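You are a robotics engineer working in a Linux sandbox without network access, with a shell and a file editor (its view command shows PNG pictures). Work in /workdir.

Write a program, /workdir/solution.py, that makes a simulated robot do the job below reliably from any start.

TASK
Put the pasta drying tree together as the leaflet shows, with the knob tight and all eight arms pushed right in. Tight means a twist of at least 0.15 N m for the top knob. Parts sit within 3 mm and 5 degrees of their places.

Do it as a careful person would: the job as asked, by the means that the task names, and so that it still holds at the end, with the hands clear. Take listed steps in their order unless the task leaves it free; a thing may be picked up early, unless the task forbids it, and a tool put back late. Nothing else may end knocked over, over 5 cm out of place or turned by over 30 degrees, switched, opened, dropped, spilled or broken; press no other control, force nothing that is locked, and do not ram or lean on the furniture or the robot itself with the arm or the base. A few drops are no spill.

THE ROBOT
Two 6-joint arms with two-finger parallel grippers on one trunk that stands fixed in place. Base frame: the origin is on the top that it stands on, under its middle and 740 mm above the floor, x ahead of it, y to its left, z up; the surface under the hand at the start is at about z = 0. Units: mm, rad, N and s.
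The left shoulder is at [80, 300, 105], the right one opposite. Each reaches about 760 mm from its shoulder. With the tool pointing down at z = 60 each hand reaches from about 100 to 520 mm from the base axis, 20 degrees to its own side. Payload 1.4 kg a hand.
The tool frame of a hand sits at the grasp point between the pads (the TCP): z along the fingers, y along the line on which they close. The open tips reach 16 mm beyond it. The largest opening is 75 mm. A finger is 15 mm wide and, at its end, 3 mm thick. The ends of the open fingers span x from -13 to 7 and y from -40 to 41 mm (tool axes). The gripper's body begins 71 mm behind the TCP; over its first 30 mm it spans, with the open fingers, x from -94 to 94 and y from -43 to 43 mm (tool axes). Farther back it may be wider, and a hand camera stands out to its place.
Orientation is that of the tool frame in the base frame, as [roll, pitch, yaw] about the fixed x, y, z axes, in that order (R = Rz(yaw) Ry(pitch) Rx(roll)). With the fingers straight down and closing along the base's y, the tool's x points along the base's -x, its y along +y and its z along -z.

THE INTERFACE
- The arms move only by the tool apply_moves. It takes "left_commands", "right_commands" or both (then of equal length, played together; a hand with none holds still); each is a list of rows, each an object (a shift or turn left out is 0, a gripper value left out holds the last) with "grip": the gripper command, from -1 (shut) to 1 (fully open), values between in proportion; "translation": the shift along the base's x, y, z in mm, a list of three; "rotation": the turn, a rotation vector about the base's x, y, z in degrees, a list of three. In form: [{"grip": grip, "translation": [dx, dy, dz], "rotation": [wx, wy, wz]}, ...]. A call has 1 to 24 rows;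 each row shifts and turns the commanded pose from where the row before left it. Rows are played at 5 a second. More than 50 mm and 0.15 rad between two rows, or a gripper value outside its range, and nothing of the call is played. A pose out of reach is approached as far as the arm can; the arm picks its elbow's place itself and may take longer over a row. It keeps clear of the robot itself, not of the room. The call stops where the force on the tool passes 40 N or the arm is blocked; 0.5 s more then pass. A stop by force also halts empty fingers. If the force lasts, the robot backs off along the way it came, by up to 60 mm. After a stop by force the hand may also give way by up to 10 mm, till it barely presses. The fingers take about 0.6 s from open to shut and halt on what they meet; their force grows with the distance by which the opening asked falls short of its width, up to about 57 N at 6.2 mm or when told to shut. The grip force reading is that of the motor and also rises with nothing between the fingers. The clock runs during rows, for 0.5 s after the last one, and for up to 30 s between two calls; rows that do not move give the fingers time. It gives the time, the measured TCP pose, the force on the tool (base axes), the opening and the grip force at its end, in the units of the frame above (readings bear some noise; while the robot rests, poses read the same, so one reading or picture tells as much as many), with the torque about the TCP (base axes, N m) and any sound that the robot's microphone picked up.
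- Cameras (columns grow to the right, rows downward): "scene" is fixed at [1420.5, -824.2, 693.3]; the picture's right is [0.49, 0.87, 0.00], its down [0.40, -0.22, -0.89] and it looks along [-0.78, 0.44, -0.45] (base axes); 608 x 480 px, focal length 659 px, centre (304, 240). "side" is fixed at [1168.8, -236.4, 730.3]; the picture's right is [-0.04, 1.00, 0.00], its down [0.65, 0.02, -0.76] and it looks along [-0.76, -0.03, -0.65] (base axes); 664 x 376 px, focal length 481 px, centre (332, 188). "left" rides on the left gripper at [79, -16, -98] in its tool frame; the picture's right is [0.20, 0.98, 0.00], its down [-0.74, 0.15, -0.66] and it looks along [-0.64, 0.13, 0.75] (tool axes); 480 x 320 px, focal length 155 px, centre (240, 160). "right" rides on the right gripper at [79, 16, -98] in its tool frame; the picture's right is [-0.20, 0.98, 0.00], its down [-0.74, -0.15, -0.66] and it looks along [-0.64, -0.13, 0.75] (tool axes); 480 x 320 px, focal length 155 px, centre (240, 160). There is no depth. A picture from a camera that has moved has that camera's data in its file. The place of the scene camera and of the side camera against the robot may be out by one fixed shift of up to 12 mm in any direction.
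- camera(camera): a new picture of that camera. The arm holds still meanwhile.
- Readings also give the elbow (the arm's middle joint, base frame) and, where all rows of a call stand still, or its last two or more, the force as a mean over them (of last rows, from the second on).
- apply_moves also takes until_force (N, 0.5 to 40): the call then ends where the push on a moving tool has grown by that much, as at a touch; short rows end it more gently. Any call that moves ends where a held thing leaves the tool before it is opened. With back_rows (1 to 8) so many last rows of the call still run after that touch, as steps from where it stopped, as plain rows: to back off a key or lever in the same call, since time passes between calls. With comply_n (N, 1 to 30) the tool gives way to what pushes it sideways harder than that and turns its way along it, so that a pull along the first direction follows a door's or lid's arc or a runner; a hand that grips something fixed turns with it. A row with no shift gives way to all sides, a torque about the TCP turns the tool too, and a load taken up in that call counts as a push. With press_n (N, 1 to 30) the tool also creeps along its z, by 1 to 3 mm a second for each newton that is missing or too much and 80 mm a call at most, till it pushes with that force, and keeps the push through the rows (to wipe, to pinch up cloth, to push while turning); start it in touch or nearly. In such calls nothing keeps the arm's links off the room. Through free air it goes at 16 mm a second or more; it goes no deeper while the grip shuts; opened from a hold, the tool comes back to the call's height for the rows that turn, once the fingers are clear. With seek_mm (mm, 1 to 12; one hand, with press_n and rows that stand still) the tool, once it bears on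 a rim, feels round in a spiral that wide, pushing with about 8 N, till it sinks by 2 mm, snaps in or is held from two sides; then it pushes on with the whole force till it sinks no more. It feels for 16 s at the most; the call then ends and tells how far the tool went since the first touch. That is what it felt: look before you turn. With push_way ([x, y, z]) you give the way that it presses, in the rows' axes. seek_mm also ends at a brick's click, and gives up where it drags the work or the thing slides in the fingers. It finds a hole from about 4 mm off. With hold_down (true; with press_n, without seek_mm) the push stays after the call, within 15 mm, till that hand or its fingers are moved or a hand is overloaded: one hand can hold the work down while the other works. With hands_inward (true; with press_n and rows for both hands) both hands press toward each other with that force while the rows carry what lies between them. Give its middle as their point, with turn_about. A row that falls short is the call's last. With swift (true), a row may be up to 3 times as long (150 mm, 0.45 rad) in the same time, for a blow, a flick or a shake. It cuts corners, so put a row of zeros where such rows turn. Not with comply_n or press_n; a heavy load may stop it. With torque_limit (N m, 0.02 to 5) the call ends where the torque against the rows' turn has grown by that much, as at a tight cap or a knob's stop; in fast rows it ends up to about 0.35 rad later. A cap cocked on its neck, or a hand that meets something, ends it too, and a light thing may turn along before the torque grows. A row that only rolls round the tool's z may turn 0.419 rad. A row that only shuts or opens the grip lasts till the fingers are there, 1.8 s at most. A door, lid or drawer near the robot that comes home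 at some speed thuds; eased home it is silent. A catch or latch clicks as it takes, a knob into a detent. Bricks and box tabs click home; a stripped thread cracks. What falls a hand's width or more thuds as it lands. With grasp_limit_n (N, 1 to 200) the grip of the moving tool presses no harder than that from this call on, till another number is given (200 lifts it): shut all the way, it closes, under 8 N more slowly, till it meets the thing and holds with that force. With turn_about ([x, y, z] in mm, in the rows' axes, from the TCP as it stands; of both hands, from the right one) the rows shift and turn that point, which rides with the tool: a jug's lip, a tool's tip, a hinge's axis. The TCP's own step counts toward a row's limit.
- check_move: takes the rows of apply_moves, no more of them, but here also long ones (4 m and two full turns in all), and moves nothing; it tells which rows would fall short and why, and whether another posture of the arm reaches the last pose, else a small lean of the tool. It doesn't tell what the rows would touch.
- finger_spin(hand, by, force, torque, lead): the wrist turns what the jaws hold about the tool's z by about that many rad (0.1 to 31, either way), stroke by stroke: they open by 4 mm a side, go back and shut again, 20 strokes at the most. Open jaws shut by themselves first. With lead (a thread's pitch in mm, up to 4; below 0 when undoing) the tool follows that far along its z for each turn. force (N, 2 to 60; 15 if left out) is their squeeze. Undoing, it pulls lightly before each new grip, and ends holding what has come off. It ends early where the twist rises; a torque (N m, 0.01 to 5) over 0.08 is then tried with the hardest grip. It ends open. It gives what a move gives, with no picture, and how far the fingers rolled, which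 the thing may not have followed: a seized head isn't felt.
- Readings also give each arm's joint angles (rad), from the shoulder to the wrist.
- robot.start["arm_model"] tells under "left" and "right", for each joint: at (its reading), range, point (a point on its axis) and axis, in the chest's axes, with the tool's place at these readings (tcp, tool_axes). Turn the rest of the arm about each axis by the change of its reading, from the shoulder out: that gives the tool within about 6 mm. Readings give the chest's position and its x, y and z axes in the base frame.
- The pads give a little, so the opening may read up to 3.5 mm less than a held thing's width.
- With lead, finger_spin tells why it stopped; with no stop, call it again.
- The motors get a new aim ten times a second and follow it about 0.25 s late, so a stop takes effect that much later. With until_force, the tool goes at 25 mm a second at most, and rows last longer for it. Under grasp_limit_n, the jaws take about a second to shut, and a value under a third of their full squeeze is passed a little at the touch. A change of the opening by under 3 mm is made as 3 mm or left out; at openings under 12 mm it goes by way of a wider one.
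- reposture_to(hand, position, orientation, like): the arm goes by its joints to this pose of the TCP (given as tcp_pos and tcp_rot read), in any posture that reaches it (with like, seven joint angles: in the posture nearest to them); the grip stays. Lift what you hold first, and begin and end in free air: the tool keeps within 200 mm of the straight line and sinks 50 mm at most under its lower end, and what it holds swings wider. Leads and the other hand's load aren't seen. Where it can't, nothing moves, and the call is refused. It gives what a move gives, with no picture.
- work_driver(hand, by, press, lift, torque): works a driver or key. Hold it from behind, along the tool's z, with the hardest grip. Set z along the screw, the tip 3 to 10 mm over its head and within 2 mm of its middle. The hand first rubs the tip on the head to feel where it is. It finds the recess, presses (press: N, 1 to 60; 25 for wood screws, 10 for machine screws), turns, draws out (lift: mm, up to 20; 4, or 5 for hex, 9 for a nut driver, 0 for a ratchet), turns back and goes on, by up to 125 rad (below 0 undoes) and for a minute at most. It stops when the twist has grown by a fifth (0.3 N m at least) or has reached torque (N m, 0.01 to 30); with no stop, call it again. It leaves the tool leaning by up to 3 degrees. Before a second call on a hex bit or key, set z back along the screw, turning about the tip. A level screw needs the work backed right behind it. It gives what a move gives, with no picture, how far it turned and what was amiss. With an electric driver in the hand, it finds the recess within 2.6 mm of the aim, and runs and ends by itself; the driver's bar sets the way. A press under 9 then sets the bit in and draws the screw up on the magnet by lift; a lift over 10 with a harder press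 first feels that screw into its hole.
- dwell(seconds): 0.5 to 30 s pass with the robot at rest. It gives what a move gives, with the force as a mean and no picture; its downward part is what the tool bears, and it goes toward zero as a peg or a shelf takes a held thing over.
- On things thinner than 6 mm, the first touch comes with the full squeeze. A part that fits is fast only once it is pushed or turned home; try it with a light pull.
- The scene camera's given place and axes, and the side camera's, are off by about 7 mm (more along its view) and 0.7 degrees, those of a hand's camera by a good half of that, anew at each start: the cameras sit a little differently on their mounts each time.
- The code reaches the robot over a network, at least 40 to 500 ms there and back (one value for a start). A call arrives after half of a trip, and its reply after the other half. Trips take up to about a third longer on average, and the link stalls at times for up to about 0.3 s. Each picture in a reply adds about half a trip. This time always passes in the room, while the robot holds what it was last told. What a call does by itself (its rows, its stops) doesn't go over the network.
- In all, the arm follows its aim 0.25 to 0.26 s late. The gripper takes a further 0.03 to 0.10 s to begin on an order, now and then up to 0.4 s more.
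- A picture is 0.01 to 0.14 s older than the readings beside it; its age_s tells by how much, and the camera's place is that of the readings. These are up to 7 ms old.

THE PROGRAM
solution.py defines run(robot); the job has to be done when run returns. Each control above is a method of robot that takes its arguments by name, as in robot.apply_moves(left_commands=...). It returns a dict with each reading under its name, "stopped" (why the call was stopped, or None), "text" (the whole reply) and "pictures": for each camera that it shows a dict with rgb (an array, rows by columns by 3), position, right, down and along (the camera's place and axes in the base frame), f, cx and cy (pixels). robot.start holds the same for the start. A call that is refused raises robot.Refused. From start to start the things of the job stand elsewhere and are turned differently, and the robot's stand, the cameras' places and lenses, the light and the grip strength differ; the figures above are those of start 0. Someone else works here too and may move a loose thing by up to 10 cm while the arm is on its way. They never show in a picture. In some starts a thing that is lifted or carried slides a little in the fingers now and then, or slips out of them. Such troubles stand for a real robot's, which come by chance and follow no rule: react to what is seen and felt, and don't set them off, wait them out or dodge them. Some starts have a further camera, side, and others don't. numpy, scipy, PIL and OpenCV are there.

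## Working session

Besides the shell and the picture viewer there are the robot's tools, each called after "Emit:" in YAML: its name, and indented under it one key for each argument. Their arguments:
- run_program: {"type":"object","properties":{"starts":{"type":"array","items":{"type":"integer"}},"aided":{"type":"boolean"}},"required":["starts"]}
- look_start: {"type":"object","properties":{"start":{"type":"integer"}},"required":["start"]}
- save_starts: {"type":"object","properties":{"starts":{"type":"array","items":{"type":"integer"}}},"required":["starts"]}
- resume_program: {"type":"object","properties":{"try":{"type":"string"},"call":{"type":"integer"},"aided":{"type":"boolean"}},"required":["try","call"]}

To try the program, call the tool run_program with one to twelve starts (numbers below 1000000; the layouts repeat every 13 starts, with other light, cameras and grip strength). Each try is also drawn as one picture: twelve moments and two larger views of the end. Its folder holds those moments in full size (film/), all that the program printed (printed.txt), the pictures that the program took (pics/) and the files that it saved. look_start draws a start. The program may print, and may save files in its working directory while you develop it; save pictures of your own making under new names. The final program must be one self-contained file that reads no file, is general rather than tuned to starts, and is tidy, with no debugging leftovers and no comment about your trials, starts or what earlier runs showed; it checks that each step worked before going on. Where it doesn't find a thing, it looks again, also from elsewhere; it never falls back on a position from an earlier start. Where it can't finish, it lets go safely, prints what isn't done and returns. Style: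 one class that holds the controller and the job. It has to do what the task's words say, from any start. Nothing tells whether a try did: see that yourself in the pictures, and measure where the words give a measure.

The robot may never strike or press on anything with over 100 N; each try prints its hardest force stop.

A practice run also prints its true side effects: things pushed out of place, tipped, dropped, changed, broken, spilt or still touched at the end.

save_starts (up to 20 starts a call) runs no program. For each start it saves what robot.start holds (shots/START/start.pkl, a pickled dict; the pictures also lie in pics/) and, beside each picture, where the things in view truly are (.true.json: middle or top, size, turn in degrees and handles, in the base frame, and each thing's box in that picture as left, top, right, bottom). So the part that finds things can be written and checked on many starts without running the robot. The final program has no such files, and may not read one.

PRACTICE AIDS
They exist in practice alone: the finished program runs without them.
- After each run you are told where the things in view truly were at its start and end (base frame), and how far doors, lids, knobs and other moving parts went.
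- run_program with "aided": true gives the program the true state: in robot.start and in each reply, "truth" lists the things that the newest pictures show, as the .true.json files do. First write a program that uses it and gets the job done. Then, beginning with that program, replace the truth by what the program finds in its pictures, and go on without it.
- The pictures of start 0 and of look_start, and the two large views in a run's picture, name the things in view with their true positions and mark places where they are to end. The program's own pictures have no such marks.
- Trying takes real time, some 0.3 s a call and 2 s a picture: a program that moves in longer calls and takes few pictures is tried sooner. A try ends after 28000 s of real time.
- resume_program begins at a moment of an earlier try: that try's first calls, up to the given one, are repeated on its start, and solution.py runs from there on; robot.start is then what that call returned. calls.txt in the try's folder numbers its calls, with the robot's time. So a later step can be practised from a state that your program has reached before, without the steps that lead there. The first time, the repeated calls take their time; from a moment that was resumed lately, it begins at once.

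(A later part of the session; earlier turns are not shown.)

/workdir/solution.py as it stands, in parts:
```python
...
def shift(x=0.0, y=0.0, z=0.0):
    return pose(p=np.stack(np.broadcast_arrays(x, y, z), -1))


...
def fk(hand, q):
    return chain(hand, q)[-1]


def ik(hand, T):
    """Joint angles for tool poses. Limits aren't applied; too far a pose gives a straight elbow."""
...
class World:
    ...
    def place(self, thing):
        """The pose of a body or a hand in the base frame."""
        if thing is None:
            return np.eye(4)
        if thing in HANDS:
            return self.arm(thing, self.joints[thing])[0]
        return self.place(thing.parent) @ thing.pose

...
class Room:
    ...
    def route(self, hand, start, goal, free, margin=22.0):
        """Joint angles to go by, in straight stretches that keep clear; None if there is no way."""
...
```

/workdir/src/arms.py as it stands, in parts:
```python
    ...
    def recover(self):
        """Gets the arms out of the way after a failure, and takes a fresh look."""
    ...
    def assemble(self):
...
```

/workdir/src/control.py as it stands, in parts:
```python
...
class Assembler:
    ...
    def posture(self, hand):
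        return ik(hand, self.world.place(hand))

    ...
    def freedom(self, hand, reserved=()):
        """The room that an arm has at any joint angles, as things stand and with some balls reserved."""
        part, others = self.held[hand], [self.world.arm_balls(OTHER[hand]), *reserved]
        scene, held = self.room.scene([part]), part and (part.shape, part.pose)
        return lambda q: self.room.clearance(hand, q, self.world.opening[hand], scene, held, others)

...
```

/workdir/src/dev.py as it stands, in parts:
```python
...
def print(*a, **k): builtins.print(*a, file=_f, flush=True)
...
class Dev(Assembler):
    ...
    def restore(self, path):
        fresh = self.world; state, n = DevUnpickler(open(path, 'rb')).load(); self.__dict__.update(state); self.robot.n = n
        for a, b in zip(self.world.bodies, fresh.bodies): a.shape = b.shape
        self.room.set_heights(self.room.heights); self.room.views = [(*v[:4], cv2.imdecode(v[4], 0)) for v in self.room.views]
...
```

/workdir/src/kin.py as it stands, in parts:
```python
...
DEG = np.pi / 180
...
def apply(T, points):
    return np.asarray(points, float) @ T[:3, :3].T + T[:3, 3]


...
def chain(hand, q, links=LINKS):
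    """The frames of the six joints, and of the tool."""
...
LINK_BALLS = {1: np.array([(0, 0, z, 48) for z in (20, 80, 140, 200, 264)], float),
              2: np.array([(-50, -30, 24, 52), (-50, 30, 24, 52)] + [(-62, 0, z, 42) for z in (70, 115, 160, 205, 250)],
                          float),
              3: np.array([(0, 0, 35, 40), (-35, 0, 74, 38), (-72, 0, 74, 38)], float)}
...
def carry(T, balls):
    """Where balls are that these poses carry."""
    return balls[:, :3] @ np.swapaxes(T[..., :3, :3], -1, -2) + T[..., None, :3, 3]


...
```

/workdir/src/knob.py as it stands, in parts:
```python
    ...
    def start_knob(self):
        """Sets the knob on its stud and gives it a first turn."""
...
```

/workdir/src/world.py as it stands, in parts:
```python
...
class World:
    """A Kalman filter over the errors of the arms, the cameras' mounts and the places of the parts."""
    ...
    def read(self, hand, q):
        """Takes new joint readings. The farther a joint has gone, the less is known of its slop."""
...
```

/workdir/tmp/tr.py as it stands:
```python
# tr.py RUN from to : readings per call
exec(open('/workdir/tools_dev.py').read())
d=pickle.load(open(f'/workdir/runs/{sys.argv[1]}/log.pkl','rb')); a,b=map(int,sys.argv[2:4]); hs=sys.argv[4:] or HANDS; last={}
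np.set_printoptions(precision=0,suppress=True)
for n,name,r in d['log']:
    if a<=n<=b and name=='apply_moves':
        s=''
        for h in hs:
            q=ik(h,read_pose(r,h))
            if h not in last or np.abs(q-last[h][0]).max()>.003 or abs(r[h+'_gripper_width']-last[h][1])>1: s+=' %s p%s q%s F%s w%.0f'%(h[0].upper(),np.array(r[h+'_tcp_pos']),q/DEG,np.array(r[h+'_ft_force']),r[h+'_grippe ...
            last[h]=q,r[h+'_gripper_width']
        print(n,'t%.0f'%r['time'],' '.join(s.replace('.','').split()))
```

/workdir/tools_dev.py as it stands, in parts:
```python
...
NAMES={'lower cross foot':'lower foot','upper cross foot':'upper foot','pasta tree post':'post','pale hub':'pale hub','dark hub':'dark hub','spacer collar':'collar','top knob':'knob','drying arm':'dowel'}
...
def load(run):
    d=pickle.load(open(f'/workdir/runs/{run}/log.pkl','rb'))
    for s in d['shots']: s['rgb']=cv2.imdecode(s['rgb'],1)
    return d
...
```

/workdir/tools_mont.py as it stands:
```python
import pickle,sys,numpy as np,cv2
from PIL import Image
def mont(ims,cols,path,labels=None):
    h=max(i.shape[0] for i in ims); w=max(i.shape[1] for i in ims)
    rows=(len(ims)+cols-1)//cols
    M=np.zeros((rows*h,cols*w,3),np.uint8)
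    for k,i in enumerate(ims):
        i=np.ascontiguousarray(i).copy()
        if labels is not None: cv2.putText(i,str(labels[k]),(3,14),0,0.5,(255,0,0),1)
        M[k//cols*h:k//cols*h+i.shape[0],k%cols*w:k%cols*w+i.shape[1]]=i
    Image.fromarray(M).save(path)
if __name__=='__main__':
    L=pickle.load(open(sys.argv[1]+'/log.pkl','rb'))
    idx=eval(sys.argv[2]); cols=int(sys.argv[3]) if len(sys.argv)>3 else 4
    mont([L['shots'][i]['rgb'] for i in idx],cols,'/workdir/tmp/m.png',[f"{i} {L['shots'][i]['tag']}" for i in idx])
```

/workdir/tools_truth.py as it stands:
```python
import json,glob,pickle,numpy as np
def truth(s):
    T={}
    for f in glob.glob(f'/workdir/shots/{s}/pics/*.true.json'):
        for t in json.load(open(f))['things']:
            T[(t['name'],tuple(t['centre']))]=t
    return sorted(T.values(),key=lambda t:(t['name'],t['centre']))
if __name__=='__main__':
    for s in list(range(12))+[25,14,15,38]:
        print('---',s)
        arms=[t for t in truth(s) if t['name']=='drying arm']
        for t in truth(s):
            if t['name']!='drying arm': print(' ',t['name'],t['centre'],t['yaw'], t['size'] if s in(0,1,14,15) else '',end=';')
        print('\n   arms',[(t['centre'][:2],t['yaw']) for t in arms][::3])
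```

View /workdir/tmp/m.png

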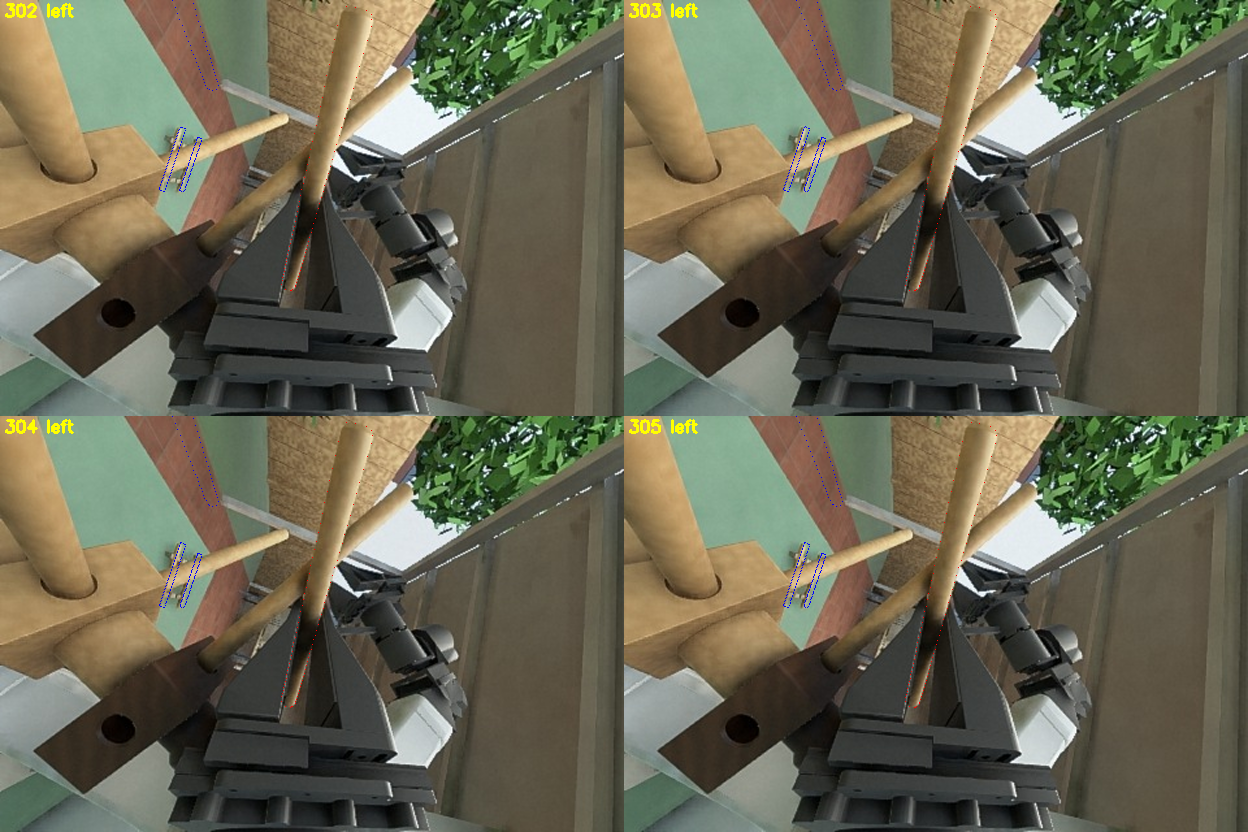

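```bash
cd /workdir; cat > tmp/tt.py <<'E'
# tt.py RUN name from to [step]: true and modelled place of a part per shot
exec(open('/workdir/tools_dev.py').read())
d=pickle.load(open(f'/workdir/runs/{sys.argv[1]}/log.pkl','rb')); name=sys.argv[2]; a,b=map(int,sys.argv[3:5]); last=None
W=World(d['start'],np.random.default_rng(0)); SH={b.name:b.shape for b in W.bodies if b.shape}
np.set_printoptions(precision=0,suppress=True)
for i,s in enumerate(d['shots'],1):
    if a<=i<=b:
        t=[(t['centre'],t['yaw'],t.get('tilt')) for t in s['truth'] or () if NAMES.get(t['name'])==name]
        m=[(apply(T,SH[n].middle),seen,fit) for n,T,seen,fit in s.get('parts',()) if n==name]
        key=(t and tuple(np.round(np.array(t[0][0])/3)),m and tuple(np.round(m[0][0]/3)),m and m[0][1])
        if key!=last or sys.argv[5:]: print(i,s['cam'],s['n'],'true',*t,'model',*(m[0] if m else ()))
        last=key
E
./py tmp/tt.py 034_start4 'dark hub' 270 313;  ./lg 034_start4 | sed -n 262,279p; grep -v '^ ' runs/034_start4/log.txt | grep -m1 site
```

```text
270 left 784 true ([292.0, -113.0, 279.0], -46.0, 0) model [ 293. -112.  281.] False None
271 right 787 true ([292.0, -117.0, 279.0], -46.0, 1) model [ 293. -115.  280.] False (np.float64(0.27), 225)
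272 left 788 true ([292.0, -117.0, 279.0], -46.0, 1) model [ 292. -116.  281.] False None
273 right 791 true ([292.0, -113.0, 279.0], -46.0, 0) model [ 293. -112.  281.] True (np.float64(0.76), 441)
274 left 792 true ([292.0, -113.0, 279.0], -46.0, 0) model [ 293. -112.  280.] False None
275 left 795 true ([292.0, -113.0, 279.0], -46.0, 0) model [ 293. -112.  281.] False None
280 right 808 true ([292.0, -113.0, 279.0], -46.0, 0) model [ 292. -112.  281.] True (np.float64(0.94), 375)
282 right 813 true ([292.0, -113.0, 279.0], -46.0, 0) model [ 292. -112.  280.] True (np.float64(0.91), 377)
285 left 820 true ([291.0, -115.0, 279.0], -46.0, 1) model [ 290. -115.  280.] True (np.float64(0.9), 205)
287 left 824 true ([292.0, -113.0, 279.0], -46.0, 0) model [ 292. -112.  280.] True (np.float64(0.93), 307)
289 left 828 true ([292.0, -114.0, 279.0], -46.0, 0) model [ 291. -114.  280.] True (np.float64(0.89), 322)
291 left 832 true ([287.0, -121.0, 279.0], -46.0, 2) model [ 287. -120.  280.] True (np.float64(0.87), 319)
292 right 833 true ([287.0, -121.0, 279.0], -46.0, 2) model [ 286. -120.  280.] True (np.float64(0.92), 459)
293 left 836 true ([292.0, -113.0, 279.0], -46.0, 0) model [ 292. -111.  280.] True (np.float64(0.92), 261)
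295 left 840 true ([292.0, -113.0, 279.0], -46.0, 0) model [ 291. -112.  280.] False None
298 scene 856 true ([292.0, -113.0, 279.0], -46.0, 0) model [ 291. -112.  280.] True (np.float64(0.77), 166)
300 right 858 true ([292.0, -113.0, 279.0], -46.0, 0) model [ 291. -112.  280.] False None
302 left 865 true ([127.0, -215.0, 282.0], -74.0, 33) model [ 291. -112.  280.] False None
306 scene 880 true ([288.0, -156.0, 279.0], -74.0, 0) model [ 279. -114.  280.] False (np.float64(0.29), 184)
[788 #272 t=1852] pushed [ 0.2 -0.05 16.79] given 3.3 True True TRUE 16.0 tilt 90
[792 #274 t=1857] PLANTED ('pale hub', 0) 15.9 TRUE 16.9 tilt 88
[792 #274 t=1857] STEP push in arm 5 1
[792 #274 t=1857] PAIR [('d0', 0, 4.4), ('d1', 7, 5.1), ('d2', 3, 5.9), ('d3', 6, 5.5)] 3
[792 #274 t=1857] FETCH dowel direct 5.5 left detour inf None
[792 #274 t=1857] TAKE left dowel [ 1. 3.73 1.04 92.5 70.98 -70.98] [-23.87 18.66 112.29 55.7 19.93 -25.58]
[795 #275 t=1867] hover [-0. -0.01 0. -0. 0. -0.01] [0.24 0.39 0.32 0.11 0.2 0.26]
[798 #276 t=1872] at grasp [ 1.6 0.48 2.2 0.02 0.33 -0.04]
[801 #277 t=1877] lifted 11.1 [ 0.81 -0.36 2.12 -0.1 -0.12 0.55] [0.27 0.8 0.48 0.91 0.28 0.53]
[808 #280 t=1895] PLANT left ('dark hub', 3) ['left', 'right'] [ 2.6 -0.5 -33.68] [-32.99 10.61 74.24 53.32 23.35 -80.38]
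[813 #282 t=1909] before [-0.65 -1.26 -7.14]
[817 #284 t=1922] before [ 0.15 -1.11 -8.17]
[821 #286 t=1930] pushed [ 0.9 -0.08 1.34] given 2.8 True True TRUE 2.9 tilt 91
[825 #288 t=1938] pushed [ 0.35 0.26 12.59] given 0.4 True True TRUE 14.3 tilt 91
[829 #290 t=1946] pushed [ 0.24 -0.16 15.2 ] given 1.5 True True TRUE 17.1 tilt 90
[833 #292 t=1954] pushed [ 0.86 -0.05 15.08] given 9.5 True True TRUE 17.1 tilt 90
[837 #294 t=1959] PLANTED ('dark hub', 3) 15.3 TRUE 16.3 tilt 88
[837 #294 t=1959] STEP push in arm 6 1
[32 #14 t=71] site 5.671168808768664 290 -115 0.0 []
```

```bash
cd /workdir; ./lg 034_start2 | awk '/STEP tighten the knob 1/{f=1} /STEP tighten the knob 2/{g++} f&&!g' | cut -c1-220 | head -30; ./py tmp/tr.py 034_start2 336 356;  ./lg 034_start0 | awk '/STEP fit the knob 5/{f=1} /STEP fit the knob 6/{g++} f&&!g' | cut -c1-220 | head -30; ./py tmp/tr.py 034_start0 490 503
```

```text
[322 #118 t=597] STEP tighten the knob 1
[322 #118 t=597] TIGHTEN right {'left': 24, 'right': 25}
[324 #118 t=604] brace left 20.0
[324 #118 t=604] TAKE left post [ 0. 0. 130. 72.95 72.95 -66.85] [-57.16 15.18 128.14 -47.44 -25.02 -2.38]
[328 #119 t=613] hover [-0.04 -0.05 -0.21 0.04 -0.02 0.01] [0.87 0.61 0.44 0.12 0.27 0.18]
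[331 #120 t=617] at grasp [ 2.34 3.44 -1.03 -0.24 -0.06 0.06]
[340 #123 t=641] event right nudged knob (0.55, 122) (0.76, 141) [-3.59 -0.32 -0.19 0.02 -0.47 -0.01]
[340 #123 t=641] stroke [-0.96 -0.7 -1.36 -1.55 -0.21 0.46] [ -0.77 0.51 297.1 ] [([392.0, -84.0, 315.0], -148.0, 0)]
 | 345 apply_moves None ['the left forearm leant on something, up to 9 N']
[345 #123 t=654] twist 0.43 1.09 0.03 [-0.1, -6.9, -0.2]
 | 346 apply_moves None ["right hand out of reach, approached as far as the arm can: row 1 (row 1: the arm can't take that pose from this posture; short by 0.0 mm and 0.052 rad)", 'the left forearm l
 | 349 apply_moves None ['right hand out of reach, approached as far as the arm can: row 8 (row 8: joint 4 at its end (1 is at the shoulder); short by 3.0 mm and 0.017 rad)']
[355 #123 t=681] FAILURE a move was cut short (out of reach)
337 t636 L p[389 -87 139] q[-57 14 128 -48 -24 -5] F[-1 1 -1] w28 R p[400 -84 319] q[ 11 -2 92 28 -68 -28] F[-4 2 -4] w56
338 t641 R p[399 -83 322] q[ 10 19 60 80 -80 -69] F[-5 2 -3] w56
341 t643 R p[399 -83 323] q[ 10 19 59 81 -80 -70] F[-0 -0 1] w32
343 t649 L p[390 -86 139] q[-57 14 128 -48 -25 -5] F[1 1 1] w28 R p[398 -83 318] q[ 30 -20 111 11 -7 -4] F[1 1 3] w32
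345 t654 L p[389 -88 139] q[-57 14 128 -48 -23 -5] F[ 1 -0 1] w28 R p[401 -89 317] q[53 -3 94 26 63 18] F[-0 -7 -0] w33
346 t656 R p[401 -89 317] q[52 -3 94 27 63 18] F[ 1 -0 -1] w56
348 t662 L p[389 -88 139] q[-57 14 128 -48 -23 -5] F[-0 1 1] w28 R p[408 -82 322] q[ 10 12 70 61 -75 -55] F[-4 2 -3] w56
349 t664 R p[400 -80 321] q[ 11 22 55 87 -78 -76] F[ 1 -1 0] w56
350 t665 R p[400 -80 321] q[ 11 21 55 86 -78 -76] F[-0 -1 2] w56
351 t671 L p[389 -88 139] q[-57 14 128 -48 -24 -5] F[ 0 1 -1] w28 R p[399 -80 312] q[ 12 -4 98 20 -65 -23] F[ 4 -1 3] w56
353 t677 L p[389 -88 139] q[-57 14 128 -48 -24 -5] F[0 1 0] w28 R p[377 -95 348] q[ 31 -24 107 18 -4 -4] F[ 0 -0 -2] w56
354 t678 L p[389 -88 139] q[-57 14 128 -48 -24 -5] F[ 0 -1 0] w50
355 t681 L p[341 -58 143] q[-61 4 140 -49 -28 -6] F[ 3 -4 0] w50 R p[377 -95 349] q[ 31 -24 107 18 -4 -4] F[ 1 -1 -3] w56
[463 #175 t=804] STEP fit the knob 5
[471 #179 t=816] FETCH knob direct inf left detour 8.2 (1.4, 'right', array([ 337.78, -229.25, 0. ]))
[471 #179 t=816] TAKE right knob [ 1.41 -1.41 25.46 -151.24 62.65 40.53] [99.45 39.5 74.7 53.15 27.41 63.95]
[477 #180 t=828] hover [-0.7 0.15 0.41 -0.02 -0. -0.03] [0.46 0.56 0.42 0.22 0.21 2.5 ]
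[482 #181 t=832] at grasp [-4.03 -1.89 2.71 0.29 -0.8 0.3 ]
[488 #182 t=842] lifted 32.8 [-4.11 0.08 -0.55 0.03 -0.4 -0.02] [0.55 0.61 0.41 1.06 1.03 0.54]
[493 #183 t=854] put knob [ 8.74 -6.63 -0.48 -1.61 -2.16 0.27]
[496 #184 t=858] FETCH knob direct 1.8 left detour inf None
[496 #184 t=858] TAKE left knob [ -2.96 -0.79 24.57 -17. 129.11 7.93] [-56.59 50.2 65.86 22.11 30.39 29.48]
 | 499 apply_moves stopped in row 24 (left hand): the arm was blocked; the commanded pose is now the measured one ['the left forearm leant on something, up to 18 N', 'stops so far: 1', 'stopped in ro
[499 #184 t=870] FAILURE a move was cut short (stopped in row 24 (left hand): the arm was blocked; the commanded pose is now the measured one)
490 t850 L p[349 349 369] q[ 9 -12 66 74 -1 -1] F[0 0 2] w58 R p[ 328 -212 60] q[ 20 -11 131 33 2 -3] F[3 2 1] w32
491 t851 L p[349 349 369] q[ 9 -12 67 74 -1 -1] F[0 0 3] w58 R p[ 328 -235 51] q[ 14 -12 134 30 -2 -9] F[2 2 0] w32
493 t854 R p[ 324 -234 23] q[ 14 -10 139 24 -2 -8] F[-8 -4 23] w32
494 t856 R p[ 324 -235 24] q[ 14 -10 139 24 -2 -8] F[ 1 -0 1] w56
495 t858 R p[ 296 -250 65] q[ 13 -20 135 39 -2 -10] F[ 0 1 -3] w56
497 t860 
498 t864 R p[ 323 -432 370] q[-25 -13 69 71 3 -1] F[-0 0 -3] w56
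499 t870 L p[ 334 -175 85] q[-52 39 72 31 34 25] F[-1 -1 -2] w58 R p[ 323 -432 370] q[-25 -13 69 71 3 -1] F[-0 0 -1] w56
501 t878 L p[486 201 410] q[-14 8 51 56 5 27] F[ 4 -1 5] w58
502 t881 L p[347 348 389] q[ 9 -8 58 78 -2 -1] F[ 2 -0 4] w58
503 t883 R p[ 324 -430 370] q[-25 -13 69 71 3 -1] F[-2 -0 -3] w56
```

```bash
cd /workdir; ./lg 034_start0 | awk '/STEP lay/{f=1} /STEP fit the dark hub 1/{g++} f&&!g' | grep -v 'pressed\|looked\|hover\|at grasp' | cut -c1-200 | head -60; K=1.6 ./py tmp/sh.py 034_start0 176 185; cat tmp/v.py
```

```text
[33 #14 t=66] STEP lay the lower foot 1
[33 #14 t=66] site 10.648964246965361 335 -40 90.0 [('upper foot', 0.08528616422837842)]
[33 #14 t=66] FETCH lower foot direct 4.4 right detour inf None
[33 #14 t=66] TAKE right lower foot [-36. 0. 24. 0. 180.01 0. ] [ -7.42 0.61 127.62 51.67 0.06 94.81]
[42 #17 t=88] lifted 39.8 [ 0.63 0.07 0.11 -0.08 -0.62 -0.38] [0.57 0.36 0.76 0.38 0.27 0.26]
[46 #18 t=98] put lower foot [-0.42 0.85 -0.18 0.26 -0.01 0.01]
[49 #19 t=102] STEP fit the upper foot 1
[49 #19 t=102] FETCH upper foot direct 4.6 right detour inf None
[49 #19 t=102] TAKE right upper foot [ -34.61 0. 23.88 -179.33 0. 15.69] [ 57.44 22.36 100.08 49.41 -5.82 -35.53]
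[58 #22 t=114] lifted 39.8 [ 0.79 -0.18 -0.26 -0.1 0.13 -0.08] [0.52 0.36 0.68 0.41 0.21 0.25]
[61 #24 t=119] MATE upper foot ['right'] [ 0.96 0.88 42.47] [38.84 32.27 85.2 54.94 6.47 38.8 ]
[65 #25 t=132] over [-0.69 -0.42 34.08] [0.34 0.28 0.31 0.28 0.14 0.13]
[74 #28 t=150] SEATED upper foot True [-0.11 -0.26 -0.27 -0.1 0.24 -0. ] [([328.0, -40.0, 15.0], 180.0, 0)]
[74 #28 t=150] STEP fit the post 1
[74 #28 t=150] FETCH post direct 6.9 right detour inf None
[74 #28 t=150] TAKE right post [ 0. 6.55 184.59 94.16 94.16 -49.02] [-24.98 32.95 99.8 37.55 -33.82 105.95]
[84 #31 t=168] lifted 27.7 [-0.06 -0.06 0.83 0.16 -1.07 0.51] [0.64 1.94 0.47 0.61 0.21 0.45]
[91 #34 t=184] MATE post ['right', 'left'] [ 4.28 7.56 36.92] [ 27.54 -1.73 103.35 43.9 -46.73 -47.49]
[97 #36 t=202] over [ 1.53 -0.32 33.39] [0.33 0.34 0.36 0.25 0.16 0.2 ]
[123 #50 t=242] SEATED post True [-0.02 0.15 0.38 -0.19 -0.63 0.33] [([328.0, -40.0, 152.0], 0.0, 0)]
[123 #50 t=242] STEP fit the pale hub 1
[123 #50 t=242] FETCH pale hub direct inf left detour 12.1 (6.9, 'right', array([ 443.25, -329.28, 29. ]))
[123 #50 t=242] TAKE right pale hub [ -5.66 0. 18.66 0. 135.01 0. ] [ 10.19 3.07 135.66 1.39 -22.92 -25.26]
[132 #53 t=257] lifted 57.7 [ 3.82 0.15 0.37 -0.17 0.68 0.36] [0.58 0.3 0.4 0.28 0.26 0.48]
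[136 #54 t=266] put pale hub [-0.41 1.75 -1.55 -0.07 0.28 0.01]
[139 #55 t=269] FETCH pale hub direct 0.3 right detour inf None
[139 #55 t=269] TAKE right pale hub [ 0. -0. 13. -0. 110.01 -0. ] [ 8.33 29.29 95.65 57.13 19.92 -83.96]
[148 #58 t=282] lifted 57.7 [ 2.16 -0.06 -0.14 -0.3 0.44 0.17] [0.52 0.23 0.33 0.25 0.21 0.31]
[154 #61 t=294] MATE pale hub ['right', 'left'] [ 1.15 2.84 102.29] [ 61.98 -6.17 106.47 32.74 54.98 37.34]
[162 #63 t=308] over [ 1.6 -1.01 86.92] [0.45 0.44 0.22 0.14 0.13 0.24]
[178 #69 t=333] SEATED pale hub True [ 0.13 0.17 -0.03 0.32 0.23 0.24] [([328.0, -40.0, 223.0], 180.0, 0)]
[178 #69 t=333] STEP fit the collar 1
[178 #69 t=333] FETCH collar direct 5.4 left detour inf None
[178 #69 t=333] TAKE left collar [ 4.33 4.33 20.14 136.94 56.72 -63.86] [-86.4 38.46 84.05 36.42 -46.09 -62.04]
[196 #73 t=360] lifted 33.6 [-4.54 0.15 -0.72 0.01 -0.42 -0.06] [0.68 0.71 0.65 1.05 1.07 0.53]
[196 #73 t=360] FAILURE the collar can't be put in its place as it is held
[196 #73 t=360] STEP fit the collar 2
[205 #77 t=372] FAILURE the collar can't be put in its place as it is held
[205 #77 t=372] STEP fit the collar 3
[221 #82 t=396] put collar [ 3.13 5.25 -1.14 0.61 -1.32 -0.9 ]
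 | 223 check_move None ['left hand would fall short: row 6 (row 6: the arm would meet the other arm; short by 16.0 mm and 0.035 rad; no clear posture reaches the last pose from here; it does with the
 | 224 check_move None ['left hand would fall short: row 6 (row 6: the arm would meet the other arm; short by 16.0 mm and 0.035 rad; no clear posture reaches the last pose from here; it does with the
 | 225 check_move None ['left hand would fall short: row 6 (row 6: the arm would meet the other arm; short by 16.0 mm and 0.035 rad; no clear posture reaches the last pose from here; it does with the
[226 #83 t=397] event left nudged upper foot (0.59, 136) (0.79, 106) [-0. -1.14 -0.01 -0.01 0. -0.35]
[226 #83 t=397] FETCH collar direct 2.4 right detour inf None
[226 #83 t=397] TAKE right collar [ 3.46 2. 15. 23.51 -87.76 23.51] [ 22.06 10.31 117.43 52.25 0. 4.67]
[238 #86 t=420] lifted 35.0 [-0.23 0.01 -0.43 0. -0.6 -0.09] [0.63 0.49 0.44 0.41 0.47 0.53]
[248 #93 t=433] FAILURE the post isn't where it was
[248 #93 t=433] STEP fit the collar 4
[252 #94 t=446] event scene found lower foot 0.95 True [355.86 64.36 151.11]
[263 #100 t=462] MATE collar ['right', 'left'] [-0.23 0.83 76.65] [ 63.81 -3.27 124.22 -31.06 40.18 -0.01]
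[271 #102 t=475] over [-1.9 1.22 61.98] [0.39 0.46 0.26 0.22 0.22 0.64]
[286 #108 t=496] SEATED collar True [ 0.13 0.66 0.84 -0.29 0.24 0.06] [([352.0, 57.0, 251.0], 30.0, 180)]
176 scene call 468 lower foot(np.float64(0.93), 225) upper foot(np.float64(0.97), 306) post(np.float64(0.9), 261) pale hub(np.float64(0.95), 135) collar(np.float64(0.85), 36) dark hub(np.float64(0.93), 164) knob(np.float64(1.0), 38)
185 scene call 504 lower foot(np.float64(0.96), 225) upper foot(np.float64(0.98), 306) post(np.float64(0.89), 261) pale hub(np.float64(0.92), 135) collar(np.float64(0.92), 36) dark hub(np.float64(0.94), 164) knob(np.float64(1.0), 62)
import sys; sys.argv=sys.argv[:1]
__name__='x'; exec(open('/workdir/tmp/fake.py').read())
ims=[]
for s in (0,1,2,3,4,5,6,7,8,9,10,11,25):
    d=surveyed(s); W=d.world; R=d.room
    im=showmap(d.room,truth(s))[::-1,::-1].copy()
    f,E=R.leaflet_fit; c=(apply(E,[(0,-210,0),(0,210,0)])[:,:2]-R.CORNER[:2])/5
    cv2.polylines(im,[np.int32(c[:,::-1])],False,(0,255,255))
    ims.append(im[::-1,::-1].copy()); cv2.putText(ims[-1],'%d %.2f'%(s,f),(5,20),0,.7,(255,255,255))
    print(s,{k:(v[0],v[1].round(2)) for k,v in W.table_tones.items()},[(n,e and round(e)) for n,e,a in errors(W,truth(s)) if e is None or e>9])
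    if s==10: v=R.dev[0][1:,:,:,0]; extra=cv2.resize(np.uint8(np.clip(np.stack([v[0],v[2],v[1]],-1)*40,0,255)),None,fx=2,fy=2,interpolation=0)[::-1,::-1]
ims+= [extra,ims[0]*0]
cv2.imwrite('tmp/m.png',np.vstack([np.hstack(ims[i:i+5]) for i in (0,5,10)])[...,::-1])
```

View /workdir/tmp/m.png

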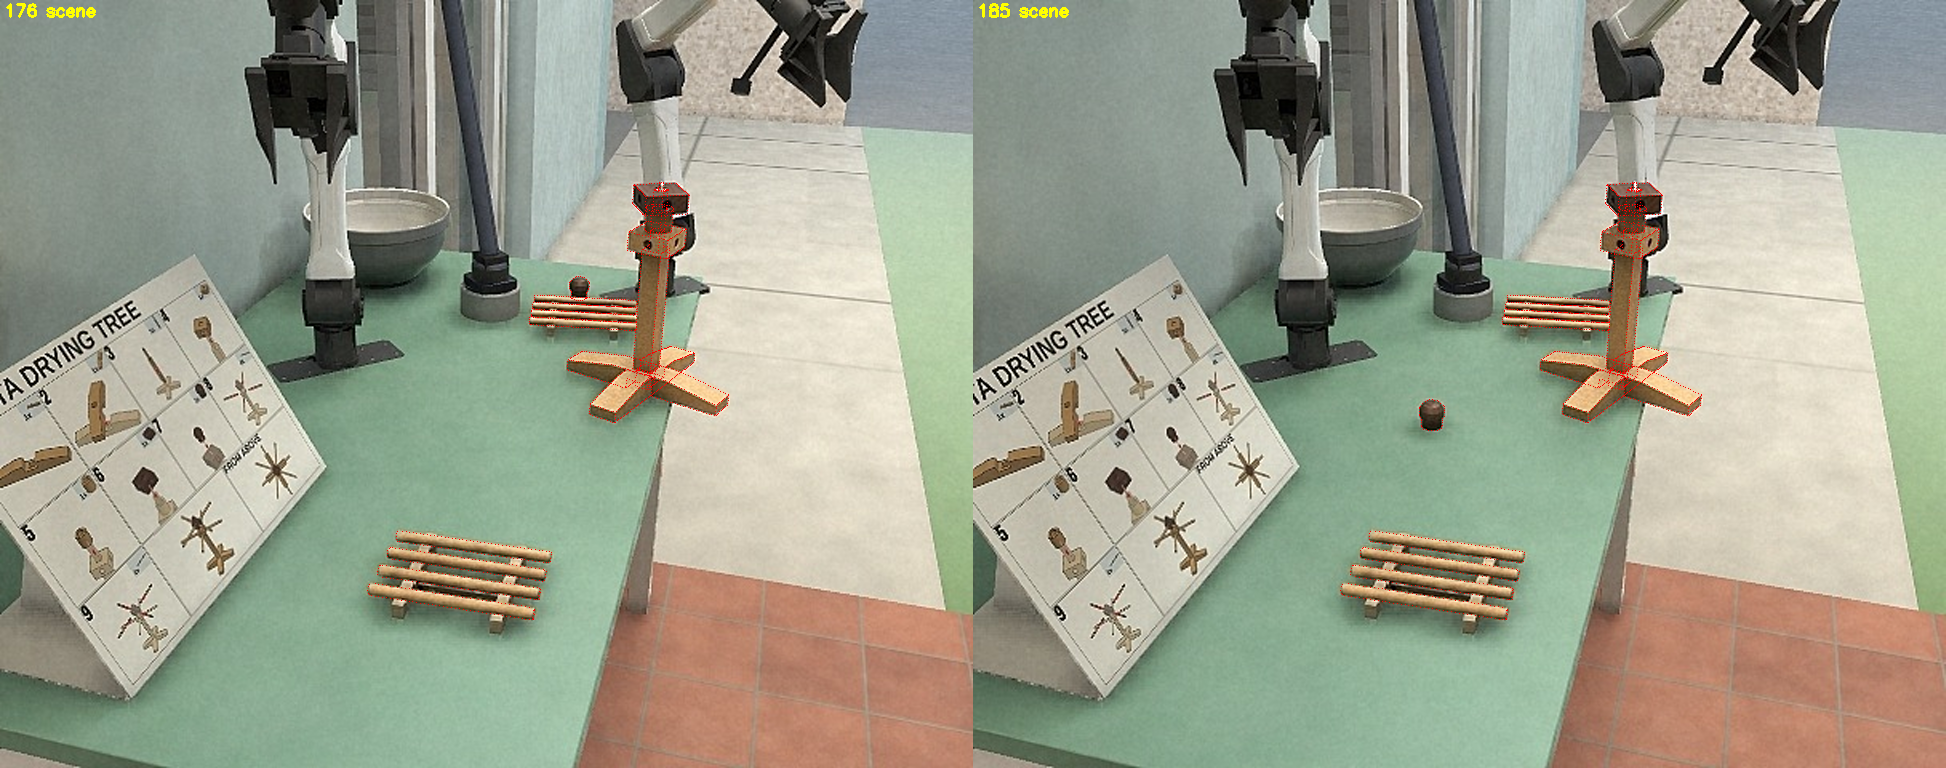

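```bash
cd /workdir; ./py tmp/tt.py 034_start0 post 80 190 | cut -c1-120 | awk '{k=$5 $6 $7 $8; if(k!=p)print; p=k}'; cat tmp/fake.py | head -90; cat > tmp/a.py <<'E'
exec(open('/workdir/tools_dev.py').read())
for q in ((-52,39,72,31,34,25),(-56.59,50.2,65.86,22.11,30.39,29.48)):
    fr=chain('left',np.array(q)*DEG)
    for i,b in LINK_BALLS.items(): print(i,carry(fr[i],b).round().tolist())
E
./py tmp/a.py
```

```text
80 right 211 true ([328.0, -40.0, 152.0], 0.0, 0) model [335. -39. 153.] False None
84 right 232 true ([352.0, 56.0, 152.0], 24.0, 0) model [333. -39. 153.] False (np.float64(0.27), 511)
161 right 409 true ([352.0, 56.0, 152.0], 25.0, 0) model [360.  56. 152.] False None
187 right 506 true ([352.0, 56.0, 152.0], 24.0, 0) model [360.  57. 152.] False None
"""Kinematic dry run: real survey pictures replayed, then perfect motion and sight."""
import sys,os,time,pickle,traceback
exec(open('/workdir/tools_dev.py').read())
exec(compile(''.join(open(f'/workdir/src/{f}.py').read() for f in ('control','job','knob','arms')),'asm','exec'))
def surveyed(s):
    L=load(f'031_start{s}' if s!=4 else '011_start4')
    class R: start=L['start']; Refused=KeyError
    d=Fake(R); W=d.world; c=f'/workdir/tmp/map{s}.npz'
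    for cam in W.cameras:
        p=W.develop(cam,L['start']['pictures'][cam]); W.see(cam,p)
        if cam not in HANDS: d.room.note(cam,p)
    for sh in sorted(L['shots'][:-10],key=lambda sh:sh['cam'] in HANDS)+L['shots'][-10:]:
        p=replay(W,sh); W.see(sh['cam'],p)
        if sh['cam'] not in HANDS or any(sh is x for x in L['shots'][-10:]): d.room.note(sh['cam'],p)
    d.room.remap(); d.explored=True
    if s==6: W.lay(W.part['knob'],shift(-146,61),sigmas(1,1))
    for h in HANDS: d.aim[h]=fk(h,W.joints[h])
    return d
class Fake(Assembler):
    TRIES=2
    t=0; verbose=False; least=99
    def say(self,*a):
        if self.verbose or a[0] in ('FETCH','FAILURE','site','TIGHTEN','brace','first turn','PAIR') : self.out.append(a)
        if self.verbose: print('[%.0f]'%self.t,*a,flush=True)
    def true(self,n): return ''
    def truth_in(self,*a): return ''
    def call(self,name,**k): return self.reply
    def play(self,hand,commands):
        self.t+=0.2*len(commands)+0.8*np.ceil(len(commands)/24)
        self.world.joints[hand]=commands[-1]; self.aim[hand]=fk(hand,commands[-1])
        k=self.world.part['knob']; self.reply=dict(self.reply); self.reply[hand+'_moment']=[0,0,0.9*(k.fitted and k.pose[2,3]<292)]; self.reply[OTHER[hand]+'_moment']=[0,0,0]
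        if leeway(commands).min()<1.2*DEG: self.out.append(('LIMIT',hand,np.round(commands[leeway(commands).argmin()]/DEG)))
    def effort(self,hand,q): return 0*q
    def track(self,hand,r): return r
    def settle(self,hand,T,*a,**k): self.t+=5.5; self.world.joints[hand]=self.world.readings_for(hand,T); self.aim[hand]=fk(hand,self.world.joints[hand])
    def take(self,hand,part,grasp,width,*a): self.w=width; super().take(hand,part,grasp,width,*a)
    def screw(self,*a): self.w=34; super().screw(*a)
    def grip(self,hand,o,force=200): self.t+=2; self.world.opening[hand]=o or self.w; return o or self.w
    def look(self,*cams):
        self.t+=0.6*len(cams); W=self.world
        for h,d in self.held.items():
            if d and d.name=='dowel' and getattr(self,'sock',None):
                X=inv(self.mouth(self.sock))@W.place(d); deep=85-X[2,3]
                if deep>17 and norm(X[:2,3])<5: f=W.part['lower foot']; f.pose=moved(f.pose,-(deep-17)*self.mouth(self.sock)[:3,2])
        return set(W.parts)
    def chart(self,c): self.out.append(('chart',c)); return self.look(c)
    def scout(self,place):
        super().scout(place); R=self.room
        if place[0]<50: R.set_heights(R.heights*(norm(R.cells-place[:2])>140))
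    def plant(self,hand,socket): self.sock=socket; super().plant(hand,socket); self.sock=None
    def watch(self,*a):
        c=super().watch(*a)
        if len(c)<2: self.out.append(('unwatched',self.held[c[0]].name))
        return c
def brief(a):
    if a[0]=='FETCH': return f"{a[1]}:{a[3][0]}{a[2][6:]}"+(f"/{a[4][7:]}" if a[5] else '')
    if a[0]=='site': return 'site %d %d %d'%a[2:5]+str([n[0] for n in a[5] if n[1]>.5])
    if a[0]=='chart': return 'c'+a[1][0]
    if a[0]=='PAIR': return 'P'+a[1][a[2]][0]
    return ' '.join(str(x) for x in a)
if __name__=='__main__':
    np.set_printoptions(legacy='1.25')
    for s in [int(a) for a in sys.argv[1:] if a!='-v'] or (0,1,2,3,4,5,6,7,8,9,10,11,25):
        t0=time.time(); Fake.verbose='-v' in sys.argv; d=surveyed(s); d.out=[]
        try: d.assemble()
        except Exception: traceback.print_exc()
        print('==',s,'cpu %.0f robot %.0f'%(time.time()-t0,d.t),' | '.join(map(brief,d.out)),flush=True)
1 [[80.0, 274.0, 121.0], [103.0, 245.0, 167.0], [127.0, 215.0, 214.0], [150.0, 185.0, 260.0], [175.0, 153.0, 310.0]]
2 [[176.0, 103.0, 348.0], [223.0, 140.0, 348.0], [229.0, 84.0, 343.0], [254.0, 51.0, 327.0], [280.0, 18.0, 311.0], [306.0, -15.0, 295.0], [332.0, -48.0, 278.0]]
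3 [[342.0, -61.0, 251.0], [374.0, -101.0, 242.0], [392.0, -124.0, 264.0]]
1 [[79.0, 270.0, 118.0], [105.0, 232.0, 156.0], [130.0, 194.0, 195.0], [156.0, 155.0, 233.0], [183.0, 114.0, 274.0]]
2 [[182.0, 61.0, 308.0], [232.0, 94.0, 308.0], [232.0, 39.0, 299.0], [255.0, 5.0, 279.0], [277.0, -29.0, 259.0], [299.0, -62.0, 240.0], [321.0, -96.0, 220.0]]
3 [[331.0, -111.0, 194.0], [360.0, -155.0, 188.0], [375.0, -178.0, 213.0]]
```

```bash
cd /workdir; ls runs/034_start0 | head -50 | tr '\n' ' '; sed -n 495,502p runs/034_start0/calls.txt | cut -c1-400; cat tmp/hdr.py; grep '499 apply' runs/034_start0/log.txt
```

```text
calls.txt ck_1022.pkl ck_1086.pkl ck_1143.pkl ck_1192.pkl ck_123.pkl ck_178.pkl ck_196.pkl ck_205.pkl ck_248.pkl ck_286.pkl ck_33.pkl ck_360.pkl ck_404.pkl ck_415.pkl ck_428.pkl ck_445.pkl ck_463.pkl ck_49.pkl ck_499.pkl ck_527.pkl ck_563.pkl ck_726.pkl ck_74.pkl ck_780.pkl ck_849.pkl ck_908.pkl ck_952.pkl film film.png log.pkl log.txt pics printed.txt solution.py 495 858.2 s apply_moves
496 858.3 s camera
497 859.7 s apply_moves
498 864.0 s apply_moves
499 870.1 s apply_moves
500 871.7 s dwell
501 877.9 s apply_moves
502 881.3 s apply_moves
exec(open('/workdir/tools_dev.py').read())
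src=open('/workdir/solution.py').read().replace("open('log.txt', 'w')","sys.stdout"); exec(compile(src,'/workdir/solution.py','exec'))
class Fake: Refused=Exception
def offline(run):
    L=load(run); rb=Fake(); rb.start=L['start']; d=Dev(rb); d.cheat(); W=d.world
    for c in ('scene','side'): p=W.develop(c,rb.start['pictures'][c]); W.see(c,p); d.room.note(c,p)
    for sh in L['shots'][:12]: p=replay(W,sh); W.see(sh['cam'],p); d.room.note(sh['cam'],p)
    d.room.remap(); return d
def restored(run,tag):
    rb=Fake(); rb.start=pickle.load(open(f'/workdir/runs/{run}/log.pkl','rb'))['start']; d=Dev(rb); d.restore(f'/workdir/runs/{run}/ck_{tag}.pkl'); return d
  | 499 apply_moves stopped in row 24 (left hand): the arm was blocked; the commanded pose is now the measured one ['the left forearm leant on something, up to 18 N', 'stops so far: 1', 'stopped in row 24 (left hand): the arm was blocked; the commanded pose is now the measured one']
```

```bash
cd /workdir; cat > tmp/a.py <<'E'
exec(open('/workdir/tools_dev.py').read())
exec(compile(open('/workdir/runs/034_start0/solution.py').read().replace("open('log.txt', 'w')","sys.stdout"),'s','exec'))
class Fake: Refused=Exception
rb=Fake(); L=pickle.load(open('/workdir/runs/034_start0/log.pkl','rb')); rb.start=L['start']; d=Dev(rb); d.restore('/workdir/runs/034_start0/ck_499.pkl'); W=d.world
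print('now',d.posture('left')/DEG,d.working[1]/DEG, ik('left',d.aim['left'])/DEG)
goal=ik('left',fk('left',d.working[1])@shift(z=-58)); start=np.array([9,-12,67,74,-1,-1])*DEG; print(goal/DEG)
free=d.freedom('left'); print(free(np.array([start,goal])), free(np.linspace(start,goal,25)).round())
for k in range(6):
    p=d.room.route('left',start,goal,free); print((p[1:-1]/DEG).round().tolist(),[free(np.linspace(a,b,12)).round().astype(int).tolist() for a,b in zip(p,p[1:])])
print(W.place(W.part['post'])[:3,3])
E
./py tmp/a.py
```

```text
now [-52.77  37.25  73.82  26.89  33.02  25.49] [-56.59  50.2   65.86  22.11  30.39  29.48] [-51.89  38.51  71.64  31.01  33.98  25.12]
[-53.13  40.27  74.36  25.15  32.66  32.54]
[45.   12.36] [ 45.  45.  45.  45.  45.  45.  45.  45.  45.  45.  45.  34.  17.   6.   4.   7.  -3.  -4. -12. -16. -24. -13. -11.   1.  12.]
[[-50.0, 18.0, 58.0, 19.0, 26.0, 14.0]] [[45, 45, 45, 45, 45, 45, 45, 44, 29, 24, 38, 45], [45, 45, 45, 45, 45, 45, 45, 33, 23, 18, 15, 12]]
[[-13.0, -6.0, 66.0, 60.0, 32.0, -7.0], [-52.0, 22.0, 65.0, 46.0, 45.0, 7.0]] [[45, 45, 45, 45, 45, 45, 45, 45, 45, 45, 45, 45], [45, 45, 45, 45, 40, 30, 31, 30, 38, 36, 45, 45], [45, 45, 45, 45, 45, 42, 32, 25, 20, 19, 14, 12]]
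[[-48.0, 31.0, 63.0, 20.0, 25.0, 49.0]] [[45, 45, 45, 45, 45, 45, 45, 44, 32, 28, 40, 44], [44, 38, 32, 25, 19, 14, 12, 11, 12, 10, 10, 12]]
[[-38.0, 3.0, 54.0, 30.0, 11.0, -21.0]] [[45, 45, 45, 45, 45, 45, 45, 45, 45, 45, 45, 45], [45, 45, 45, 43, 26, 28, 23, 30, 28, 14, 11, 12]]
[[-28.0, 4.0, 55.0, 48.0, 14.0, 10.0], [-52.0, 21.0, 59.0, 25.0, 23.0, 6.0]] [[45, 45, 45, 45, 45, 45, 45, 45, 45, 45, 45, 45], [45, 45, 45, 45, 39, 30, 28, 24, 29, 42, 45, 45], [45, 45, 45, 45, 45, 45, 41, 31, 23, 19, 15, 12]]
[[-18.0, 16.0, 72.0, 36.0, 12.0, 26.0], [-48.0, 29.0, 64.0, 14.0, 22.0, 29.0]] [[45, 45, 45, 45, 45, 45, 45, 45, 45, 45, 45, 45], [45, 45, 45, 45, 43, 31, 29, 22, 27, 37, 45, 45], [45, 45, 39, 31, 24, 18, 14, 12, 13, 12, 11, 12]]
[359.89  57.18   2.15]
```

```bash
cd /workdir; ls runs/034_start0/pics | sed -n '1,6p;100,104p'; ls runs/034_start0/pics | wc -l; du -sh runs runs/034_start0; df -h /workdir | tail -1
```

```text
000_left.json
000_left.png
000_right.json
000_right.png
000_scene.json
000_scene.png
1043_left.png
1048_right.json
1048_right.png
1049_left.json
1049_left.png
846
1.9G	runs
/dev/vda        252G  3.4G   78G   5% /
```

```bash
cd /workdir; cat > tmp/rep.py <<'E'
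"""exact offline replay of a dev run from a checkpoint: d=replayer(run,ck,upto[,source]); d.assemble() raises Stop at call upto"""
exec(open('/workdir/tools_dev.py').read())
import glob
class Stop(BaseException): pass
class Tape:
    Refused=KeyError
    def __init__(s,run,n,upto):
        s.run=run; L=pickle.load(open(f'/workdir/runs/{run}/log.pkl','rb')); s.start=L['start']; s.log={k:(name,r) for k,name,r in L['log']}; s.shots={x['n']:x for x in L['shots']}; s.n=n; s.upto=upto; s.args={}
        s.files=sorted((f for f in glob.glob(f'/workdir/runs/{run}/pics/*.png') if '/000_' not in f),key=lambda f:int(f.split('/')[-1].split('_')[0])); s.order={x['n']:i for i,x in enumerate(L['shots'])}
        s.lines={int(l.split()[1]):l for l in open(f'/workdir/runs/{run}/log.txt') if l.startswith('  | ')}
    def __getattr__(s,name):
        if name.startswith('__'): raise AttributeError(name)
        def f(**kw):
            s.n+=1; s.args[s.n]=kw
            if s.n>s.upto or s.log[s.n][0]!=name: raise Stop((s.n,name,s.log.get(s.n,[0])[0]))
            r=dict(s.log[s.n][1],text=s.lines.get(s.n,''))
            if name=='camera': r['pictures']={kw['camera']:dict(s.shots[s.n],rgb=cv2.imread(s.files[s.order[s.n]])[...,::-1].copy())}
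            return r
        return f
def replayer(run,ck,upto,source=None):
    exec(compile(open(source or f'/workdir/runs/{run}/solution.py').read().replace("open('log.txt', 'w')","sys.stdout"),source or f'/workdir/runs/{run}/solution.py','exec'),globals())
    tape=Tape(run,ck,upto); d=Dev(tape); d.checkpoint=lambda n:None; d.tape=tape
    if ck: d.restore(f'/workdir/runs/{run}/ck_{ck}.pkl'); d.reply=tape.log[max(k for k in tape.log if k<=ck and tape.log[k][0] in ('apply_moves','dwell'))][1]
    return d
E
cat > tmp/a.py <<'E'
exec(open('/workdir/tmp/rep.py').read())
d=replayer('034_start0',463,499)
f0=d.follow
def follow(hand,path,pace=42.):
    if d.tape.n>=497:
        free=d.freedom(hand); print(hand,(path/DEG).round().tolist(),[free(np.linspace(a,b,12)).round().astype(int).tolist() for a,b in zip(path,path[1:])])
    f0(hand,path,pace)
d.follow=follow
p0=d.play
def play(hand,c):
    if d.tape.n>=498: print((c/DEG).round()[8:])
    p0(hand,c)
d.play=play
try: d.recover(); d.start_knob()
except (Stop,Failure) as e: print(repr(e))
E
./py tmp/a.py | tail -32
```

```text
[471 #4 t=816] FETCH knob direct inf left detour 8.2 (1.4, 'right', array([ 337.78, -229.25,    0.  ]))
[471 #4 t=816] TAKE right knob [   1.41   -1.41   25.46 -151.24   62.65   40.53] [99.45 39.5  74.7  53.15 27.41 63.95]
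[477 #5 t=828] hover [-0.7   0.15  0.41 -0.02 -0.   -0.03] [0.46 0.56 0.42 0.22 0.21 2.5 ]
[482 #6 t=832] at grasp [-4.03 -1.89  2.71  0.29 -0.8   0.3 ]
[488 #7 t=842] lifted 32.8 [-4.11  0.08 -0.55  0.03 -0.4  -0.02] [0.55 0.61 0.41 1.06 1.03 0.54]
[493 #8 t=854] put knob [ 8.74 -6.63 -0.48 -1.61 -2.16  0.27]
[496 #9 t=858] FETCH knob direct 1.8 left detour inf None
[496 #9 t=858] TAKE left knob [ -2.96  -0.79  24.57 -17.   129.11   7.93] [-56.59  50.2   65.86  22.11  30.39  29.48]
right [[11.0, -19.0, 135.0, 39.0, -4.0, -11.0], [-25.0, -12.0, 65.0, 72.0, 0.0, 0.0]] [[27, 43, 45, 45, 45, 45, 45, 45, 45, 45, 45, 45]]
left [[10.0, -12.0, 66.0, 71.0, 0.0, 0.0], [-51.0, 18.0, 62.0, 39.0, 36.0, -3.0], [-53.0, 40.0, 74.0, 25.0, 33.0, 33.0]] [[45, 45, 45, 45, 45, 45, 45, 42, 30, 23, 41, 45], [45, 45, 45, 45, 45, 45, 41, 29, 21, 18, 15, 12]]
[[-24.   7.  62.  55.  22.  -3.]
 [-29.   9.  62.  52.  25.  -3.]
 [-33.  12.  61.  50.  28.  -3.]
 [-38.  14.  61.  47.  31.  -3.]
 [-42.  16.  60.  45.  34.  -4.]
 [-47.  19.  60.  43.  37.  -4.]
 [-50.  22.  63.  40.  38.  -0.]
 [-51.  27.  65.  37.  36.   8.]
 [-51.  32.  67.  35.  35.  15.]
 [-52.  36.  70.  32.  34.  23.]
 [-52.  40.  71.  30.  33.  28.]
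 [-52.  42.  72.  29.  33.  31.]
 [-53.  43.  73.  29.  33.  33.]
 [-53.  43.  73.  29.  33.  33.]
 [-53.  43.  73.  29.  33.  33.]
 [-53.  43.  73.  29.  33.  33.]]
  | 499 apply_moves stopped in row 24 (left hand): the arm was blocked; the commanded pose is now the measured one ["  | 499 apply_moves stopped in row 24 (left hand): the arm was blocked; the commanded pose is now the measured one ['the left forearm leant on something, up to 18 N', 'stops so far: 1', 'stopped in row 24 (left hand): the arm was blocked; the commanded pose is now the measured one']"]
Failure('a move was cut short (stopped in row 24 (left hand): the arm was blocked; the commanded pose is now the measured one)')
```

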